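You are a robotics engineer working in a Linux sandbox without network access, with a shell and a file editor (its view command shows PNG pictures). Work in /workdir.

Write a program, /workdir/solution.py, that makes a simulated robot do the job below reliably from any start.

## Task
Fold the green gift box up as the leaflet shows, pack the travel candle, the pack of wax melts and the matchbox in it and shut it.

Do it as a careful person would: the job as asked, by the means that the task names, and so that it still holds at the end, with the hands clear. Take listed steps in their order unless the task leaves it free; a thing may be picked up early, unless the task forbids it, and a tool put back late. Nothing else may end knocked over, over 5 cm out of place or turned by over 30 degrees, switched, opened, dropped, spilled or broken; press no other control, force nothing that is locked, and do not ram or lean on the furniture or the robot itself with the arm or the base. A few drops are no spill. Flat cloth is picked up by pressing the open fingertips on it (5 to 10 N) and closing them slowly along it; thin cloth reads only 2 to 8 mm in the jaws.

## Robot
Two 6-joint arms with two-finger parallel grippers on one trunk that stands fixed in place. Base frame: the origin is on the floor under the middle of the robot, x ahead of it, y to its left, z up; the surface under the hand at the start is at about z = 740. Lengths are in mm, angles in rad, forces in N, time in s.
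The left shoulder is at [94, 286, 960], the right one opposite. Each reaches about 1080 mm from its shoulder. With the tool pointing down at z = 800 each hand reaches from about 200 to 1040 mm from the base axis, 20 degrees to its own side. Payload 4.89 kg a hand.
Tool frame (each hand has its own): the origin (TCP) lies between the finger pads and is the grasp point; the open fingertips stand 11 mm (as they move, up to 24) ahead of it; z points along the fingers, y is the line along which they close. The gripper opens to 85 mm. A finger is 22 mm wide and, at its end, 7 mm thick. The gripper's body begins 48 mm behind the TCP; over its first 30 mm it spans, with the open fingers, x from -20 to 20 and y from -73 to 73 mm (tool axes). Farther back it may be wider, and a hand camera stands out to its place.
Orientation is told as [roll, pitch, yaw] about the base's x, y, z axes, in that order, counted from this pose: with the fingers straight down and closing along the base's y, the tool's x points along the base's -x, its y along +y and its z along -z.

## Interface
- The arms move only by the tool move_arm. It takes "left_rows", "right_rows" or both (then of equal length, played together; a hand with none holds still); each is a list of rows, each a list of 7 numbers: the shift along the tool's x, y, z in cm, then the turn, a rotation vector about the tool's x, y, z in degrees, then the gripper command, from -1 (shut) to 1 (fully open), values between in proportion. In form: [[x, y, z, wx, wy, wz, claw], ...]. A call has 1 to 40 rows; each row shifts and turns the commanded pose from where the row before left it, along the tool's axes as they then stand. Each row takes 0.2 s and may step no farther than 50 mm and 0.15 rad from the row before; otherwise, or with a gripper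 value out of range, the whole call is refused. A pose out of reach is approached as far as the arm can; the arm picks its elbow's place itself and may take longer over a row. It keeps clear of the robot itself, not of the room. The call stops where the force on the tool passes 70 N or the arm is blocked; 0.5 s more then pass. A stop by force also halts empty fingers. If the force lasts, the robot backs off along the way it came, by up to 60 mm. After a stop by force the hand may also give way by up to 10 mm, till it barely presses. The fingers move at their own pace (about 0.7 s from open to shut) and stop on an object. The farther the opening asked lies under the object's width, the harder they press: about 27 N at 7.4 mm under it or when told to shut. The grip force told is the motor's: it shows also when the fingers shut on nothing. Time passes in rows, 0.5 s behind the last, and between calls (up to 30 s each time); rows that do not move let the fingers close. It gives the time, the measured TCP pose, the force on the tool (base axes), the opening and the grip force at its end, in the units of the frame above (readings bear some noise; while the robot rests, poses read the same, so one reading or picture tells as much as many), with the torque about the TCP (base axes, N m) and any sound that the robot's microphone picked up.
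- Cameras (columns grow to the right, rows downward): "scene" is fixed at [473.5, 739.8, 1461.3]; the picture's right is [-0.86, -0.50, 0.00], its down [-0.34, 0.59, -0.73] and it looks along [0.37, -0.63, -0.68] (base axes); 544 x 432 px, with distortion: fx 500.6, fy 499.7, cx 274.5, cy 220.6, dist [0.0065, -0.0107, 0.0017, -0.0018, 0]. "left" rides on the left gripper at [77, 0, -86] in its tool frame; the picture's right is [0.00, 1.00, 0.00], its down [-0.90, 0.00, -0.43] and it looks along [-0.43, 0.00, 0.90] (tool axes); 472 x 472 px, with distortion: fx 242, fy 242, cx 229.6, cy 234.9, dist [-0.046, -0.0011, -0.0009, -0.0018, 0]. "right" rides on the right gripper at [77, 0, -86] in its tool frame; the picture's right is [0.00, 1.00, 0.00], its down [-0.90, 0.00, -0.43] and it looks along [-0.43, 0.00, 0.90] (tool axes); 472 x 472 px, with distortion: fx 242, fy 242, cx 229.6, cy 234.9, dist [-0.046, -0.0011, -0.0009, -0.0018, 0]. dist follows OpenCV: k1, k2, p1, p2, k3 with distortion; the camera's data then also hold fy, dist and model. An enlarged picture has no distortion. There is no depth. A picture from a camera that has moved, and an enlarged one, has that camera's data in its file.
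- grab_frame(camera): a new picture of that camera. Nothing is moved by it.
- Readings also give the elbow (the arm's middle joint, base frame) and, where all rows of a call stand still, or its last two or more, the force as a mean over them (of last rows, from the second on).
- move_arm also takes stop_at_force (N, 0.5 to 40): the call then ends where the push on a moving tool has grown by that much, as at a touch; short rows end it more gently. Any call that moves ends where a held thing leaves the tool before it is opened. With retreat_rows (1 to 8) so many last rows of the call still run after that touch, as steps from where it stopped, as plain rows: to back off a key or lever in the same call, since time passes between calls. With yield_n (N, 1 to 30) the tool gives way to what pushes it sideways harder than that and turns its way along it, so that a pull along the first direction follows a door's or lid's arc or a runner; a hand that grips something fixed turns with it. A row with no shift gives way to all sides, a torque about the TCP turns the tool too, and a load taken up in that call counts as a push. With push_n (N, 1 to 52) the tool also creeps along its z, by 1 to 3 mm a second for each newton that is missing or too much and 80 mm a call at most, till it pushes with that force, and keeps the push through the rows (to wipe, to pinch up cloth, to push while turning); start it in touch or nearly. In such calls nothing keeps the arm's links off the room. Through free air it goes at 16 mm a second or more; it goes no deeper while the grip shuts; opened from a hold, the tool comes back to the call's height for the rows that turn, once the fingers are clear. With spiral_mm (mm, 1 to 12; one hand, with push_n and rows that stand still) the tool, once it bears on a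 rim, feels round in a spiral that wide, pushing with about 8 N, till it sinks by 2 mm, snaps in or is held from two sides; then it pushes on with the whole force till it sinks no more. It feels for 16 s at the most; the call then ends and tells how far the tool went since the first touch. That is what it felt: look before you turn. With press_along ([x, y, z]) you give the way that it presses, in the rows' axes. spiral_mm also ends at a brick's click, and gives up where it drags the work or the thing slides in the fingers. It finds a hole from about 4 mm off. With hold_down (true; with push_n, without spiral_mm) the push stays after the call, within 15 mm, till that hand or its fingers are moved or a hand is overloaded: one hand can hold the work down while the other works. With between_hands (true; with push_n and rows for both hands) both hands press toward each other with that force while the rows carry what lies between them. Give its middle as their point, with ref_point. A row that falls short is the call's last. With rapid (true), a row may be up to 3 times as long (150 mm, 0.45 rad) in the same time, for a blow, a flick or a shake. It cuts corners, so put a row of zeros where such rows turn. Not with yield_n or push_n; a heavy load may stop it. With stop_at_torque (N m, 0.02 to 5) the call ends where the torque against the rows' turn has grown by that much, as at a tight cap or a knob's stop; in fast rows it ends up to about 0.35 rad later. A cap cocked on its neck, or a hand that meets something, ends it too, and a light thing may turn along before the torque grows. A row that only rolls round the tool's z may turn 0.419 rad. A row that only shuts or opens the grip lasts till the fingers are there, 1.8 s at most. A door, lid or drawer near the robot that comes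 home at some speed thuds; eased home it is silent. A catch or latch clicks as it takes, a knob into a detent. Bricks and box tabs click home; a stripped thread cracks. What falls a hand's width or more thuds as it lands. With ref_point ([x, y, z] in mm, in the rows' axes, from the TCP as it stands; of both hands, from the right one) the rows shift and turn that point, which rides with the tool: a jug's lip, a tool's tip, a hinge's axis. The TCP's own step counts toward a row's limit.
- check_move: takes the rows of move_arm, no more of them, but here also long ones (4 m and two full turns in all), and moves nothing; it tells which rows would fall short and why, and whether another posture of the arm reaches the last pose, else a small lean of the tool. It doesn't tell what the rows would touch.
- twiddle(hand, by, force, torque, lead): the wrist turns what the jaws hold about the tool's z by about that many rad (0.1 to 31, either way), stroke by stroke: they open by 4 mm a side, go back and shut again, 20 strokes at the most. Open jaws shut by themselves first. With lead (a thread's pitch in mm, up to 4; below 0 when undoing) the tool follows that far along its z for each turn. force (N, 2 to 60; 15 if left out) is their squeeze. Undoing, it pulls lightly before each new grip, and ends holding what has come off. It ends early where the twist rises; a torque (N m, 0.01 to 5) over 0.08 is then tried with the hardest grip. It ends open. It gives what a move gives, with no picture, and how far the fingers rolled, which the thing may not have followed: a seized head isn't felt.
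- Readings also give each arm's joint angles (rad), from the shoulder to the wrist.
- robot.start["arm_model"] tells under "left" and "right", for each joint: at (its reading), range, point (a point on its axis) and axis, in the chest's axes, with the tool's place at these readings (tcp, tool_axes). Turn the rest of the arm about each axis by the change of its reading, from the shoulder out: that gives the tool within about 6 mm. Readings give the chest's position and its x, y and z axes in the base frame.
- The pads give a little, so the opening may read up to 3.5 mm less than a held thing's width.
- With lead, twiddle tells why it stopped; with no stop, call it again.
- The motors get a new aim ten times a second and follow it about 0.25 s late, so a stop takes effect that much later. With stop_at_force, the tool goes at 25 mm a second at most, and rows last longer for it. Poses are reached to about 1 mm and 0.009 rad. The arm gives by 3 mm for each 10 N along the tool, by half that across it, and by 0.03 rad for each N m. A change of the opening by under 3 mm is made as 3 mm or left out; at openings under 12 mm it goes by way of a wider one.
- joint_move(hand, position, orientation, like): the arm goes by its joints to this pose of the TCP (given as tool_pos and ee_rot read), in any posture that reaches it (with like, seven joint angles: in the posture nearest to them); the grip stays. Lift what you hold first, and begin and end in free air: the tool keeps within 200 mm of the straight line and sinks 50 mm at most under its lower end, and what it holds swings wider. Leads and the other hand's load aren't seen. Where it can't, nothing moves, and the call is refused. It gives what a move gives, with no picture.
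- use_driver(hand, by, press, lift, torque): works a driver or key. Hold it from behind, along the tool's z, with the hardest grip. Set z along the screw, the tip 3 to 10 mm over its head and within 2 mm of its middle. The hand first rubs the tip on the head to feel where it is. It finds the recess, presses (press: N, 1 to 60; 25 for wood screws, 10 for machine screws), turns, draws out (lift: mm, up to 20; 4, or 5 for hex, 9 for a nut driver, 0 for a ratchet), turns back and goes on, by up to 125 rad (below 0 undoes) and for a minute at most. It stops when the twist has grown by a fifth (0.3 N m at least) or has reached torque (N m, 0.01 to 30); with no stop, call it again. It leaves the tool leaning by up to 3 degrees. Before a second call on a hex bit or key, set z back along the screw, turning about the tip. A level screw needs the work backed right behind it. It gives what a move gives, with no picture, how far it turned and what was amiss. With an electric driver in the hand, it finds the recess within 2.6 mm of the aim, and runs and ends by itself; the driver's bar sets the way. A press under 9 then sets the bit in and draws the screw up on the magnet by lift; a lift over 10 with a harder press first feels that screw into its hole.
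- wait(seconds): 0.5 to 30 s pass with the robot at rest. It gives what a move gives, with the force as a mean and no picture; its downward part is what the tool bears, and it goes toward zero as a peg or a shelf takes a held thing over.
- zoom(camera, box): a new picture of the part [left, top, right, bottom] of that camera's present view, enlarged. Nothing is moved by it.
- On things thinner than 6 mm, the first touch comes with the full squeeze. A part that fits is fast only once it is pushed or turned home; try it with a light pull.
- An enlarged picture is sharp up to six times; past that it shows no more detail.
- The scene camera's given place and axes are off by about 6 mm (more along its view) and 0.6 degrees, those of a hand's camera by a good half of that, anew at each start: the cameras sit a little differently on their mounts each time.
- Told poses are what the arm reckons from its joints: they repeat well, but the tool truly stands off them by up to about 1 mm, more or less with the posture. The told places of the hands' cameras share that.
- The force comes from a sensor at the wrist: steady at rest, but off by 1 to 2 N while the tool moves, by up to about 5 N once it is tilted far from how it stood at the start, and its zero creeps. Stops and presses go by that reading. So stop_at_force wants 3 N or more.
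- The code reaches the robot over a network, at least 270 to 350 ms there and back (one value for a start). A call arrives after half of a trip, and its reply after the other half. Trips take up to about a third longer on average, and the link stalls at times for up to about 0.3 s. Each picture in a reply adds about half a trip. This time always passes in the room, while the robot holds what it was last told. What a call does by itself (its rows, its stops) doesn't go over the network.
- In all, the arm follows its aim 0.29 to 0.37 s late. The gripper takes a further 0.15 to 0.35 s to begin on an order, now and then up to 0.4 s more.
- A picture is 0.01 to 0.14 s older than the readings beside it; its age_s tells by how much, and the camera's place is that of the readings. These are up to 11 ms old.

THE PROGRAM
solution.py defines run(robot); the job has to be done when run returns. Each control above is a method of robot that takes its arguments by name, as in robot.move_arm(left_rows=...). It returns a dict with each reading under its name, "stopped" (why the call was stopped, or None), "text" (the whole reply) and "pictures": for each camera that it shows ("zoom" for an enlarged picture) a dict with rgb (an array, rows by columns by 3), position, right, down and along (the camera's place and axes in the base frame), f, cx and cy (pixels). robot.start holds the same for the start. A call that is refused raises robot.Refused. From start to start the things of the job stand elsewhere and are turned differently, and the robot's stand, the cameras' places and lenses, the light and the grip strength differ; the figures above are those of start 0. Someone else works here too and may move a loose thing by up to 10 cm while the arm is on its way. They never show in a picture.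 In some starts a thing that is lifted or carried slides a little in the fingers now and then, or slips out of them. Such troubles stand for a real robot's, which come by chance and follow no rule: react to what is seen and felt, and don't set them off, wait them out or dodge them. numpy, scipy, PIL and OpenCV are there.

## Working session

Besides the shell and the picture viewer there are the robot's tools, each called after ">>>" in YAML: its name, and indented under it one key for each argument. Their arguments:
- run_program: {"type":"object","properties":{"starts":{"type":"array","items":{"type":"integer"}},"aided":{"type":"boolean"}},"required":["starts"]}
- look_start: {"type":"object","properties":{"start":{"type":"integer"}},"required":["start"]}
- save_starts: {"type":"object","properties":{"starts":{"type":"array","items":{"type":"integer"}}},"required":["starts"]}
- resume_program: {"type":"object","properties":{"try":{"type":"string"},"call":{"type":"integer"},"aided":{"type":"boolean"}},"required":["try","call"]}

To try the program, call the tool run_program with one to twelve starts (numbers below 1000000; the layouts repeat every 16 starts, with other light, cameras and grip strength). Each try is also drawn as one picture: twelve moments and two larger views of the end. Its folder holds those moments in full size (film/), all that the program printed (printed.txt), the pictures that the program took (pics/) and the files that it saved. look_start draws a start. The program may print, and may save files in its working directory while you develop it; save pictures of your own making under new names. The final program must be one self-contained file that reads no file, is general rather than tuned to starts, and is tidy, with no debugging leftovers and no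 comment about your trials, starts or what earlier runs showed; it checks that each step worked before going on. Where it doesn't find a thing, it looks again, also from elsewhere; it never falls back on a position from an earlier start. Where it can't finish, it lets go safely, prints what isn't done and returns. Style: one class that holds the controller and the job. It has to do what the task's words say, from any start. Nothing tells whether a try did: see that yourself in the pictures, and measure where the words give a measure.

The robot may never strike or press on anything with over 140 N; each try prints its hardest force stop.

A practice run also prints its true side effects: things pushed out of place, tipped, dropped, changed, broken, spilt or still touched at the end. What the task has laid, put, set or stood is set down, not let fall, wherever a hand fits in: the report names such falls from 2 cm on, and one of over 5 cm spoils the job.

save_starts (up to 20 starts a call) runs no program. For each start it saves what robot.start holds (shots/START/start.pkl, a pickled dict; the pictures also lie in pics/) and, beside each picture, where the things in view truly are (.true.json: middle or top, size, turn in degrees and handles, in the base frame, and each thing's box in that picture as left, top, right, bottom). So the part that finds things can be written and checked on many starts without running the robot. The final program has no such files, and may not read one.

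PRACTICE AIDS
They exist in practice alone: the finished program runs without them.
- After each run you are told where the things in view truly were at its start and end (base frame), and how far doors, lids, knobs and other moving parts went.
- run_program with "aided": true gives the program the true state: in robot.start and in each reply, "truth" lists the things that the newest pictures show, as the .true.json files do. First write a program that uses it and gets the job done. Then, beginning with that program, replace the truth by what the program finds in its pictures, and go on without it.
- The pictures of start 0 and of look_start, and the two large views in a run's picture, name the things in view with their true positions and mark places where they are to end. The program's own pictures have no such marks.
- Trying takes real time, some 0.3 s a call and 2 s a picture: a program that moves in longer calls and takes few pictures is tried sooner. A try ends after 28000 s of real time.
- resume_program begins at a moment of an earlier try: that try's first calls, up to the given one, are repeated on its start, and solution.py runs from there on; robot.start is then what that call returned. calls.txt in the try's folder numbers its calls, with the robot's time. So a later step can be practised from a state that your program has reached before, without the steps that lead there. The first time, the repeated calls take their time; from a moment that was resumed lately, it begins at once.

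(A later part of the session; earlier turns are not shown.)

>>> run_program:
  starts: [13,8,5,14]
  aided: true

```text
start 13: the program ran to its end; ended at 969 s after 331 calls; force stops 0; side effects: none; picture: runs/040_start13/film.png
truly, at the start (base frame, mm): green gift box middle [639.0, -489.0, 741.0], turned -83.0 degrees; travel candle middle [901.0, -233.0, 753.0], turned 76.0 degrees; green gift box inside top [643.0, -489.0, 742.0], turned -83.0 degrees; pack of wax melts middle [407.0, -792.0, 749.0], turned -95.0 degrees; matchbox middle [459.0, -533.0, 748.0], turned 36.0 degrees; green gift box front wall middle [556.0, -499.0, 741.0], turned to 0.0 degrees (shut 90.0, open 0.0); green gift box left inner wall middle [617.0, -306.0, 741.0], turned to 0.0 degrees (shut 90.0, open 0.0); green gift box left front ear middle [544.0, -388.0, 741.0], turned to -0.0 degrees (shut 90.0, open 0.0); green gift box left wall top middle [621.0, -337.0, 741.0], turned to 0.0 degrees (shut 90.0, open 0.0); green gift box right front ear middle [570.0, -610.0, 741.0], turned to -0.0 degrees (shut 90.0, open 0.0); green gift box left outer wall middle [625.0, -369.0, 741.0], turned to -0.0 degrees (shut 90.0, open 0.0); green gift box right outer wall middle [653.0, -610.0, 741.0], turned to -0.0 degrees (shut 90.0, open 0.0); green gift box left back ear middle [707.0, -369.0, 741.0], turned to 0.0 degrees (shut 90.0, open 0.0); green gift box right wall top middle [657.0, -642.0, 741.0], turned to 0.0 degrees (shut 90.0, open 0.0)
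truly, at the end (base frame, mm): green gift box middle [577.0, -393.0, 741.0], turned -99.0 degrees; travel candle middle [583.0, -438.0, 755.0], turned 31.0 degrees; green gift box inside top [581.0, -393.0, 742.0], turned -99.0 degrees; green gift box left wall top middle [591.0, -305.0, 801.0], turned to 88.2 degrees (shut 90.0, open 0.0); green gift box left outer wall middle [592.0, -303.0, 771.0], turned to 89.6 degrees (shut 90.0, open 0.0); green gift box left inner wall middle [591.0, -307.0, 772.0], turned to 92.1 degrees (shut 90.0, open 0.0); green gift box left front ear middle [561.0, -301.0, 770.0], turned to 89.9 degrees (shut 90.0, open 0.0); green gift box left back ear middle [620.0, -310.0, 769.0], turned to 90.0 degrees (shut 90.0, open 0.0); green gift box lid middle [577.0, -393.0, 799.0], turned to 91.1 degrees (shut 90.0, open 0.0); green gift box right wall top middle [563.0, -480.0, 801.0], turned to 88.5 degrees (shut 90.0, open 0.0); green gift box tuck flap middle [526.0, -384.0, 770.0], turned to 88.5 degrees (shut 90.0, open 0.0); green gift box front wall middle [524.0, -384.0, 771.0], turned to 89.3 degrees (shut 90.0, open 0.0); green gift box back wall middle [629.0, -401.0, 771.0], turned to 91.1 degrees (shut 90.0, open 0.0); green gift box right lid wing middle [564.0, -474.0, 777.0], turned to 90.2 degrees (shut 90.0, open 0.0); green gift box right outer wall middle [562.0, -483.0, 771.0], turned to 89.6 degrees (shut 90.0, open 0.0); green gift box right front ear middle [533.0, -475.0, 770.0], turned to 89.5 degrees (shut 90.0, open 0.0)
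truly, parts that move: green gift box front wall turns from 90 (shut) to 0 (open) degrees: 0 at the start, -16.2 to 141.3 on the way, 89.3 at the end; green gift box left inner wall turns from 90 (shut) to 0 (open) degrees: 0 at the start, 0 to 107.3 on the way, 92.1 at the end; green gift box left front ear turns from 90 (shut) to 0 (open) degrees: -0 at the start, -4.1 to 155 on the way, 89.9 at the end; green gift box left wall top turns from 90 (shut) to 0 (open) degrees: 0 at the start, 0 to 96.6 on the way, 88.2 at the end; green gift box right front ear turns from 90 (shut) to 0 (open) degrees: -0 at the start, -4.1 to 155 on the way, 89.5 at the end; green gift box left outer wall turns from 90 (shut) to 0 (open) degrees: -0 at the start, -0.2 to 90.6 on the way, 89.6 at the end; green gift box right outer wall turns from 90 (shut) to 0 (open) degrees: -0 at the start, -0.5 to 90.5 on the way, 89.6 at the end; green gift box left back ear turns from 90 (shut) to 0 (open) degrees: 0 at the start, 0 to 162.7 on the way, 90 at the end
The box is folded, packed and shut.

start 8: the program ran to its end; ended at 906 s after 315 calls; force stops 0; side effects: none; picture: runs/040_start8/film.png
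truly, at the start (base frame, mm): green gift box middle [754.0, 198.0, 741.0], turned -150.0 degrees; travel candle middle [1022.0, 209.0, 753.0], turned -24.0 degrees; green gift box inside top [756.0, 195.0, 742.0], turned -150.0 degrees; pack of wax melts middle [800.0, -167.0, 749.0], turned -13.0 degrees; matchbox middle [623.0, -9.0, 748.0], turned 17.0 degrees; green gift box front wall middle [712.0, 270.0, 741.0], turned to 0.0 degrees (shut 90.0, open 0.0); green gift box left front ear middle [809.0, 325.0, 741.0], turned to -0.0 degrees (shut 90.0, open 0.0); green gift box right front ear middle [616.0, 213.0, 741.0], turned to -0.0 degrees (shut 90.0, open 0.0); green gift box right lid wing middle [747.0, 1.0, 741.0], turned to 0.0 degrees (shut 90.0, open 0.0); green gift box left outer wall middle [858.0, 259.0, 741.0], turned to -0.0 degrees (shut 90.0, open 0.0); green gift box left wall top middle [886.0, 275.0, 741.0], turned to 0.0 degrees (shut 90.0, open 0.0); green gift box right back ear middle [698.0, 71.0, 741.0], turned to 0.0 degrees (shut 90.0, open 0.0); green gift box left inner wall middle [914.0, 291.0, 741.0], turned to 0.0 degrees (shut 90.0, open 0.0); green gift box right inner wall middle [594.0, 105.0, 741.0], turned to 0.0 degrees (shut 90.0, open 0.0); green gift box right outer wall middle [649.0, 138.0, 741.0], turned to -0.0 degrees (shut 90.0, open 0.0); green gift box right wall top middle [621.0, 121.0, 741.0], turned to 0.0 degrees (shut 90.0, open 0.0)
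truly, at the end (base frame, mm): green gift box middle [702.0, 170.0, 741.0], turned -99.0 degrees; travel candle middle [701.0, 123.0, 755.0], turned -39.0 degrees; green gift box inside top [706.0, 169.0, 742.0], turned -99.0 degrees; green gift box right wall top middle [688.0, 82.0, 801.0], turned to 88.7 degrees (shut 90.0, open 0.0); green gift box right lid wing middle [689.0, 89.0, 777.0], turned to 92.6 degrees (shut 90.0, open 0.0); green gift box right outer wall middle [687.0, 80.0, 771.0], turned to 89.6 degrees (shut 90.0, open 0.0); green gift box right inner wall middle [688.0, 84.0, 772.0], turned to 91.6 degrees (shut 90.0, open 0.0); green gift box right front ear middle [658.0, 87.0, 770.0], turned to 89.6 degrees (shut 90.0, open 0.0); green gift box right back ear middle [717.0, 78.0, 769.0], turned to 89.6 degrees (shut 90.0, open 0.0); green gift box lid middle [702.0, 170.0, 799.0], turned to 90.9 degrees (shut 90.0, open 0.0); green gift box left wall top middle [716.0, 257.0, 801.0], turned to 88.4 degrees (shut 90.0, open 0.0); green gift box tuck flap middle [651.0, 178.0, 770.0], turned to 88.7 degrees (shut 90.0, open 0.0); green gift box front wall middle [649.0, 178.0, 771.0], turned to 89.2 degrees (shut 90.0, open 0.0); green gift box back wall middle [754.0, 161.0, 771.0], turned to 91.2 degrees (shut 90.0, open 0.0); green gift box left lid wing middle [715.0, 251.0, 777.0], turned to 91.6 degrees (shut 90.0, open 0.0); green gift box left outer wall middle [717.0, 260.0, 771.0], turned to 89.6 degrees (shut 90.0, open 0.0)
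truly, parts that move: green gift box front wall turns from 90 (shut) to 0 (open) degrees: 0 at the start, -16.7 to 141.3 on the way, 89.2 at the end; green gift box left front ear turns from 90 (shut) to 0 (open) degrees: -0 at the start, -4.1 to 154.3 on the way, 89.5 at the end; green gift box right front ear turns from 90 (shut) to 0 (open) degrees: -0 at the start, -4.1 to 156.5 on the way, 89.6 at the end; green gift box right lid wing turns from 90 (shut) to 0 (open) degrees: 0 at the start, -1.1 to 156.6 on the way, 92.6 at the end; green gift box left outer wall turns from 90 (shut) to 0 (open) degrees: -0 at the start, -0.3 to 90.4 on the way, 89.6 at the end; green gift box left wall top turns from 90 (shut) to 0 (open) degrees: 0 at the start, 0 to 99.7 on the way, 88.4 at the end; green gift box right back ear turns from 90 (shut) to 0 (open) degrees: 0 at the start, -1.2 to 163.6 on the way, 89.6 at the end; green gift box left inner wall turns from 90 (shut) to 0 (open) degrees: 0 at the start, 0 to 106.6 on the way, 91.7 at the end
The box is folded, packed and shut.

start 5: the program ran to its end; ended at 948 s after 323 calls; force stops 0; side effects: none; picture: runs/040_start5/film.png
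truly, at the start (base frame, mm): green gift box middle [749.0, 281.0, 741.0], turned -94.0 degrees; travel candle middle [907.0, 508.0, 753.0], turned 93.0 degrees; green gift box inside top [753.0, 280.0, 742.0], turned -94.0 degrees; pack of wax melts middle [716.0, -69.0, 749.0], turned -159.0 degrees; matchbox middle [705.0, -183.0, 748.0], turned 72.0 degrees; green gift box left front ear middle [675.0, 398.0, 741.0], turned to -0.0 degrees (shut 90.0, open 0.0); green gift box left inner wall middle [761.0, 465.0, 741.0], turned to 0.0 degrees (shut 90.0, open 0.0); green gift box left wall top middle [759.0, 434.0, 741.0], turned to 0.0 degrees (shut 90.0, open 0.0); green gift box left outer wall middle [757.0, 401.0, 741.0], turned to -0.0 degrees (shut 90.0, open 0.0); green gift box right inner wall middle [736.0, 96.0, 741.0], turned to 0.0 degrees (shut 90.0, open 0.0); green gift box front wall middle [666.0, 286.0, 741.0], turned to 0.0 degrees (shut 90.0, open 0.0); green gift box right wall top middle [739.0, 128.0, 741.0], turned to 0.0 degrees (shut 90.0, open 0.0); green gift box left back ear middle [838.0, 387.0, 741.0], turned to 0.0 degrees (shut 90.0, open 0.0); green gift box right front ear middle [660.0, 175.0, 741.0], turned to -0.0 degrees (shut 90.0, open 0.0); green gift box right outer wall middle [741.0, 160.0, 741.0], turned to -0.0 degrees (shut 90.0, open 0.0); green gift box back wall middle [832.0, 275.0, 741.0], turned to -0.0 degrees (shut 90.0, open 0.0)
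truly, at the end (base frame, mm): green gift box middle [723.0, 207.0, 741.0], turned -95.0 degrees; travel candle middle [716.0, 162.0, 755.0], turned 88.0 degrees; green gift box inside top [727.0, 207.0, 742.0], turned -95.0 degrees; green gift box right lid wing middle [711.0, 125.0, 814.0], turned to 88.1 degrees (shut 90.0, open 0.0); green gift box right wall top middle [715.0, 119.0, 801.0], turned to 87.4 degrees (shut 90.0, open 0.0); green gift box right outer wall middle [715.0, 117.0, 771.0], turned to 89.6 degrees (shut 90.0, open 0.0); green gift box right front ear middle [684.0, 122.0, 770.0], turned to 89.6 degrees (shut 90.0, open 0.0); green gift box right inner wall middle [716.0, 122.0, 772.0], turned to 92.0 degrees (shut 90.0, open 0.0); green gift box right back ear middle [745.0, 117.0, 769.0], turned to 89.7 degrees (shut 90.0, open 0.0); green gift box left lid wing middle [726.0, 290.0, 814.0], turned to 89.3 degrees (shut 90.0, open 0.0); green gift box tuck flap middle [664.0, 212.0, 863.0], turned to 34.3 degrees (shut 90.0, open 0.0); green gift box left wall top middle [730.0, 296.0, 801.0], turned to 86.4 degrees (shut 90.0, open 0.0); green gift box lid middle [733.0, 206.0, 832.0], turned to 52.6 degrees (shut 90.0, open 0.0); green gift box left outer wall middle [731.0, 298.0, 771.0], turned to 89.6 degrees (shut 90.0, open 0.0); green gift box left inner wall middle [730.0, 293.0, 772.0], turned to 92.9 degrees (shut 90.0, open 0.0); green gift box left back ear middle [760.0, 293.0, 769.0], turned to 89.5 degrees (shut 90.0, open 0.0)
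truly, parts that move: green gift box left front ear turns from 90 (shut) to 0 (open) degrees: -0 at the start, -1.9 to 155.3 on the way, 89.4 at the end; green gift box left inner wall turns from 90 (shut) to 0 (open) degrees: 0 at the start, 0 to 102.1 on the way, 92.9 at the end; green gift box left wall top turns from 90 (shut) to 0 (open) degrees: 0 at the start, 0 to 91.6 on the way, 86.4 at the end; green gift box left outer wall turns from 90 (shut) to 0 (open) degrees: -0 at the start, -1.3 to 90.6 on the way, 89.6 at the end; green gift box right inner wall turns from 90 (shut) to 0 (open) degrees: 0 at the start, 0 to 105.7 on the way, 92 at the end; green gift box front wall turns from 90 (shut) to 0 (open) degrees: 0 at the start, -16.6 to 139.1 on the way, 88.1 at the end; green gift box right wall top turns from 90 (shut) to 0 (open) degrees: 0 at the start, 0 to 96.6 on the way, 87.4 at the end; green gift box left back ear turns from 90 (shut) to 0 (open) degrees: 0 at the start, 0 to 162.4 on the way, 89.5 at the end
Stopped, as the left hand cannot reach its work. Not done: shut the lid.

start 14: the program ran to its end; ended at 986 s after 346 calls; force stops 0; side effects: none; picture: runs/040_start14/film.png
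truly, at the start (base frame, mm): green gift box middle [760.0, -353.0, 741.0], turned -86.0 degrees; travel candle middle [986.0, -86.0, 753.0], turned -27.0 degrees; green gift box inside top [764.0, -353.0, 742.0], turned -86.0 degrees; pack of wax melts middle [638.0, -646.0, 749.0], turned -127.0 degrees; matchbox middle [565.0, -361.0, 748.0], turned 120.0 degrees; green gift box right front ear middle [686.0, -470.0, 741.0], turned to -0.0 degrees (shut 90.0, open 0.0); green gift box front wall middle [677.0, -359.0, 741.0], turned to 0.0 degrees (shut 90.0, open 0.0); green gift box right inner wall middle [773.0, -538.0, 741.0], turned to 0.0 degrees (shut 90.0, open 0.0); green gift box left inner wall middle [747.0, -168.0, 741.0], turned to 0.0 degrees (shut 90.0, open 0.0); green gift box right wall top middle [770.0, -506.0, 741.0], turned to 0.0 degrees (shut 90.0, open 0.0); green gift box right outer wall middle [768.0, -474.0, 741.0], turned to -0.0 degrees (shut 90.0, open 0.0); green gift box left front ear middle [670.0, -247.0, 741.0], turned to -0.0 degrees (shut 90.0, open 0.0); green gift box left wall top middle [749.0, -200.0, 741.0], turned to 0.0 degrees (shut 90.0, open 0.0); green gift box left outer wall middle [751.0, -232.0, 741.0], turned to -0.0 degrees (shut 90.0, open 0.0)
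truly, at the end (base frame, mm): green gift box middle [565.0, -413.0, 741.0], turned -99.0 degrees; travel candle middle [564.0, -458.0, 755.0], turned -77.0 degrees; green gift box inside top [569.0, -413.0, 742.0], turned -99.0 degrees; matchbox middle [553.0, -410.0, 767.0], turned -3.0 degrees; green gift box left wall top middle [579.0, -325.0, 801.0], turned to 88.7 degrees (shut 90.0, open 0.0); green gift box left lid wing middle [577.0, -331.0, 777.0], turned to 90.6 degrees (shut 90.0, open 0.0); green gift box left outer wall middle [579.0, -323.0, 771.0], turned to 89.6 degrees (shut 90.0, open 0.0); green gift box left inner wall middle [578.0, -327.0, 772.0], turned to 91.6 degrees (shut 90.0, open 0.0); green gift box left front ear middle [549.0, -321.0, 770.0], turned to 89.9 degrees (shut 90.0, open 0.0); green gift box left back ear middle [608.0, -330.0, 769.0], turned to 90.0 degrees (shut 90.0, open 0.0); green gift box lid middle [565.0, -413.0, 799.0], turned to 90.9 degrees (shut 90.0, open 0.0); green gift box right wall top middle [551.0, -500.0, 801.0], turned to 88.5 degrees (shut 90.0, open 0.0); green gift box tuck flap middle [514.0, -405.0, 770.0], turned to 88.6 degrees (shut 90.0, open 0.0); green gift box front wall middle [512.0, -404.0, 771.0], turned to 89.3 degrees (shut 90.0, open 0.0); green gift box back wall middle [617.0, -421.0, 771.0], turned to 91.1 degrees (shut 90.0, open 0.0); green gift box right lid wing middle [551.0, -494.0, 777.0], turned to 89.4 degrees (shut 90.0, open 0.0)
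truly, parts that move: green gift box right front ear turns from 90 (shut) to 0 (open) degrees: -0 at the start, -3.5 to 154.9 on the way, 89.7 at the end; green gift box front wall turns from 90 (shut) to 0 (open) degrees: 0 at the start, -15.6 to 140.7 on the way, 89.3 at the end; green gift box right inner wall turns from 90 (shut) to 0 (open) degrees: 0 at the start, 0 to 106.1 on the way, 91.6 at the end; green gift box left inner wall turns from 90 (shut) to 0 (open) degrees: 0 at the start, 0 to 106.7 on the way, 91.6 at the end; green gift box right wall top turns from 90 (shut) to 0 (open) degrees: 0 at the start, 0 to 101.2 on the way, 88.5 at the end; green gift box right outer wall turns from 90 (shut) to 0 (open) degrees: -0 at the start, -0.4 to 90.5 on the way, 89.6 at the end; green gift box left front ear turns from 90 (shut) to 0 (open) degrees: -0 at the start, -3.5 to 154.9 on the way, 89.9 at the end; green gift box left wall top turns from 90 (shut) to 0 (open) degrees: 0 at the start, 0 to 97.1 on the way, 88.7 at the end
The box is folded, packed and shut.
```

```bash
cd /workdir; cp job.py good_040.py; sed -n '/=== 4/,$p' runs/040_start5/log.txt | cut -c1-210
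```

```text
=== 4 raise the side walls and roll the inner walls in: call 123 t=378
[126] raise_side_wall<fold_side_walls L Ro=53 box@682,233,817,-110,55
[128] raise_side_wall<fold_side_walls L Ro=27 box@695,269,741,-110,0
   fit[131] 2v q=0.89 err -0.3,0.1,-0.1 Ro 28/27 B 64/65 LID 1/-0
[133] raise_side_wall<fold_side_walls R Ro=89
[135] raise_side_wall<fold_side_walls R Ro=49
[137] set_jaw<withdraw L F=83
   fit[141] 2v q=0.98 err -0.0,0.2,0.1 B 64/65 LID 1/-0 F 83/83 Ro 51/49
[144] set_jaw<grip_card L o=2.0 Lbe=90
[145] fold_side_walls<_run_code L B=88
[146] roll_inner_wall<fold_side_walls R Ri=11 Ro=90 Rt=74
[147] roll_inner_wall<fold_side_walls R Ri=51 Rt=93
[148] roll_inner_wall<fold_side_walls R Rbe=92 Rfe=89 Ri=56
[149] roll_inner_wall<fold_side_walls R Ri=62 Rt=97
[150] roll_inner_wall<fold_side_walls R Rbe=90 Ri=84 Rt=85
[151] roll_inner_wall<fold_side_walls R Ri=106 Rt=74
[152] set_jaw<roll_inner_wall R o=6.9 
[153] set_jaw<withdraw R Ri=101 Rt=78
[157] set_jaw<grip_card R o=6.9 
[161] slide_to<fold_side_walls R box@694,209,741,-65,0
[163] raise_side_wall<fold_side_walls R box@676,246,817,-65,54
[165] raise_side_wall<fold_side_walls R box@694,209,741,-65,0
   fit[168] 2v q=1.06 err 0.9,-0.1,0.0 Lo 28/nan B 87/88 LID 1/-0
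[170] raise_side_wall<fold_side_walls L Lo=90
[172] raise_side_wall<fold_side_walls L Lo=50
[174] roll_inner_wall<fold_side_walls L Lbe=95 Li=12 Lo=91 Lt=73
[175] roll_inner_wall<fold_side_walls L STOP in row 17 (left hand): the held thing left the tool; t Lbe=92 Lfe=90 Li=54 Lt=88
[177] roll_inner_wall<fold_side_walls L STOP in row 3 (left hand): the held thing left the tool; th Li=58
[179] roll_inner_wall<fold_side_walls L Li=69 Lt=92
[180] roll_inner_wall<fold_side_walls L STOP in row 3 (left hand): the held thing left the tool; th Li=78 Lt=89
[182] roll_inner_wall<fold_side_walls L Lbe=90 Li=102 Lt=78
[183] set_jaw<roll_inner_wall L o=6.4 
[184] set_jaw<withdraw L Li=99
[187] slide_to<fold_side_walls R box@696,210,741,-89,0
   fit[193] 2v q=0.98 err 0.4,-0.0,-0.5 LID -4/-0 Lt 90/81 Rt 90/80
[196] press<lock_wall L F=[-2.3 -0.4 12.2] Li=94 Lt=85
[198] travel<lock_wall L box@696,210,745,-90,4
[199] lock_wall<fold_side_walls L box@697,210,748,-90,7
[200] press<lock_wall L F=[-3.3  0.  13.5] B=84 box@704,214,741,-96,0
[204] press<lock_wall L F=[-3.5 -0.6 15.3] Li=92 Lt=88
[208] press<lock_wall R F=[-1.7  0.6 11.1] Ri=94 Rt=86
[211] lock_wall<fold_side_walls R box@705,214,747,-95,7
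[212] press<lock_wall R F=[-0.9  0.1 13.7] LID=-7 Rw=-6 box@712,213,741,-95,0
[213] withdraw<lock_wall R LID=-1 Rw=-1 box@716,210,741,-92,0
[216] press<lock_wall R F=[-2.8  0.3 15.6] 
=== 5 pack the things: call 217 t=637
   spot[219] True candle [ 0.2 -0.5]
[222] set_jaw<take L o=56.0 
[223] take<pack L candle@934,535,788,93,0
[225] travel<pack L candle@661,190,845,94,0
[226] pack<pack_things L candle@696,191,817,94,0
[227] set_down<pack L candle@709,191,765,94,0
[228] set_down<pack L STOP in row 8 (left hand): the force on the tool changed by candle@709,191,755,94,0
[231] pack<pack_things L candle@710,165,755,90,0
   fit[236] 2v q=0.90 err 0.6,2.9,-0.1 LID -8/-1
   spot[236] True candle [-1.4  1.1]
   spot[241] True melts [-0.6 -0.9] -0
[244] set_jaw<take L o=39.6 
[245] take<pack L melts@811,-66,783,-158,0
[246] travel<pack L melts@687,237,840,178,0
[247] pack<pack_things L melts@722,235,812,178,0
[248] set_down<pack L melts@726,235,759,178,0
[249] set_down<pack L STOP in row 8 (left hand): the force on the tool changed by melts@726,235,751,178,0
[251] pack<pack_things L melts@727,260,751,175,0
   fit[256] 2v q=0.74 err 0.6,1.1,0.3 LID -9/-1
   spot[256] True melts [ 0.1 -0.3] -0
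   spot[258] True matchbox [-0.5 -0.2] -0
[261] set_jaw<take L o=36.0 
[262] take<pack L matchbox@705,-183,783,72,0
[263] travel<pack L matchbox@682,214,840,179,0
[264] pack<pack_things L matchbox@702,214,812,179,0
[265] set_down<pack L STOP in row 16 (left hand): the force on the tool changed b matchbox@702,214,767,179,0
[266] set_jaw<pack L matchbox@702,214,750,175,0
   fit[270] 2v q=0.83 err 0.4,1.0,-0.4 LID -9/-1
   spot[270] True matchbox [ 0.4 -0.3] 1
=== 6 fold the lid's wings: call 270 t=759
[273] set_jaw<grip_card L o=6.9 
[276] sweep<fold_wings R Rw=147
[278] sweep<fold_wings R Rw=85
   fit[282] 2v q=0.94 err 1.7,7.1,0.3 Rw 89/nan LID -9/-1 TUCK 4/nan
[285] set_jaw<grip_card R o=6.9 
[286] set_jaw<withdraw L candle@710,162,755,91,0
[289] sweep<fold_wings L Lw=151
[291] sweep<fold_wings L Lw=90
   fit[295] 2v q=0.92 err -0.2,-0.4,-0.1 Lw 93/nan LID -12/-2 TUCK 7/nan
=== 7 fold the tuck flap: call 295 t=849
[298] set_jaw<fold_tuck L LID=-5
[299] fold_tuck<_run_code L TUCK=74
[300] wait<fold_tuck LID=-8
[301] fold_tuck<_run_code L B=91 LID=3 TUCK=52
[302] set_jaw<withdraw L TUCK=43
   fit[306] 2v q=0.95 err 1.6,-4.8,0.5 LID 1/2 TUCK 45/43
=== 8 shut the lid: call 306 t=887
[311] shut_lid<_run_code R STOP in row 5 (right hand): the force on the tool changed b 
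[312] press<shut_lid R F=[-5.7 -0.4 19. ] 
[314] shut_lid<_run_code L !heard: click, click F=87 LID=73 Rw=89 TUCK=71 box@720,207,741,-95,0 matchbox@707,212,750,173,0 melts@734,258,751,172,0 candle@713,162,755,88,0
[315] shut_lid<_run_code L LID=86 TUCK=40
[316] press<shut_lid L TUCK=27
[317] withdraw<shut_lid L LID=56 TUCK=34
[319] travel<look L LID=53
   fit[321] 2v q=1.00 err 1.0,0.4,-0.0 LID 55/53 TUCK 31/34
FAIL RuntimeError('the left hand cannot reach its work') ['g:62', 'shut_lid:1666', 'fold_tuck:1637', 'travel:710']
[322] set_jaw<withdraw R F=[-0.1 -2.2 14.4] box@723,207,741,-95,0 matchbox@710,212,750,173,0 melts@737,258,751,172,0 candle@716,162,755,88,0
```

```bash
cd /workdir; sed -n '/=== 5/,$p' runs/040_start14/log.txt | cut -c1-190
```

```text
=== 5 pack the things: call 235 t=664
[237] travel<take R pillar candle@1315,-325,800,135,0
   spot[238] True candle [2.7 1.1]
[241] set_jaw<take R o=56.3 
[242] take<put_aside R candle@986,-86,788,-27,0
[243] travel<put_aside R candle@961,-115,788,-27,0
[244] set_down<put_aside R candle@961,-115,763,-27,0
[245] set_down<put_aside R candle@962,-115,753,-27,0
   spot[250] True candle [-0.   0.5]
[253] set_jaw<take R o=56.3 
[254] take<pack R candle@961,-114,788,-27,0
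[255] travel<pack R candle@522,-423,845,-66,0
[256] pack<pack_things R candle@556,-428,816,-66,0
[257] set_down<pack R candle@568,-430,763,-66,0
[258] set_down<pack R STOP in row 8 (right hand): the force on the tool changed b candle@569,-430,755,-66,0
[260] pack<pack_things R candle@564,-456,755,-77,0
   fit[265] 2v q=0.87 err 0.2,0.7,0.4 LID -0/-0
   spot[265] True candle [0.1 0.9]
[266] travel<take R pillar candle@672,-983,795,135,0
   spot[267] True melts [-0.7  0. ] 0
[270] set_jaw<take R o=39.5 
[271] take<pack R melts@631,-736,784,-128,0
[272] travel<pack R melts@535,-380,841,171,0
[273] pack<pack_things R melts@569,-385,813,171,0
[274] set_down<pack R melts@573,-386,760,171,0
[275] set_down<pack R STOP in row 8 (right hand): the force on the tool changed b melts@574,-386,751,171,0
   fit[281] 2v q=0.86 err -0.0,0.7,0.2 LID -0/-0
   spot[281] True melts [0.8 0.7] 0
   spot[283] True matchbox [-0.  -0.7] -0
[286] set_jaw<take R o=36.0 
[287] take<pack R matchbox@384,-560,783,121,0
[288] travel<pack R matchbox@532,-403,840,-9,0
[289] pack<pack_things R matchbox@553,-405,811,-9,0
[290] set_down<pack R STOP in row 15 (right hand): the force on the tool changed  matchbox@553,-405,768,-9,0
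[291] set_jaw<pack R matchbox@553,-406,768,-9,16
[292] withdraw<pack R matchbox@553,-407,768,-9,22
   fit[295] 2v q=0.86 err -0.3,0.8,0.2 LID -0/-0
   spot[295] True matchbox [ 5.8 -2.1] -0
=== 6 fold the lid's wings: call 295 t=806
[298] set_jaw<grip_card R o=6.6 
[300] sweep<fold_wings L Lw=153
[302] sweep<fold_wings L Lw=91
   fit[306] 2v q=0.95 err 0.9,-1.5,0.1 Lw 94/nan LID -3/-2 TUCK 5/nan
[309] set_jaw<grip_card L o=6.6 
[312] travel<sweep R F=90
[313] sweep<fold_wings R Rw=153 matchbox@553,-408,767,-6,23
[315] sweep<fold_wings R Rw=89
   fit[319] 2v q=0.85 err 0.8,0.5,0.4 Rw 92/nan LID -2/-1 TUCK 1/nan
=== 7 fold the tuck flap: call 319 t=895
[322] set_jaw<fold_tuck R LID=-5
[323] fold_tuck<_run_code R B=84 LID=-15 TUCK=84
[325] fold_tuck<_run_code R B=91 LID=3 TUCK=52
[326] set_jaw<withdraw R LID=-1 TUCK=49
   fit[330] 2v q=0.92 err 0.1,1.0,-0.8 LID 0/-1 TUCK 48/49
=== 8 shut the lid: call 330 t=931
[335] shut_lid<_run_code L STOP in row 5 (left hand): the force on the tool changed by 
[336] press<shut_lid L F=[-2.8  3.9 17.5] 
[338] shut_lid<_run_code R LID=58 TUCK=121
[339] shut_lid<_run_code R LID=86 TUCK=93
[340] press<shut_lid R LID=91 TUCK=89
[343] travel<look R matchbox@553,-410,767,-3,23
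   fit[345] 2v q=0.84 err -0.2,-0.4,-0.2 LID 90/91 TUCK 90/89
```

```bash
cd /workdir; ls; wc -l parts/*.py job.py
```

```text
__pycache__
build
dev.py
dev_solution.py
ed.py
fake.py
geo.py
good_040.py
job.py
lg
lib.py
old
parts
pics
runs
sheet
shots
solution.py
stages.py
start0
   320 parts/a_head.py
   218 parts/b_paths.py
   218 parts/c_move.py
   324 parts/d_see.py
    59 parts/e_plan.py
   217 parts/f_things.py
   322 parts/g_fold.py
    36 parts/z_run.py
  1714 job.py
  3428 total
```

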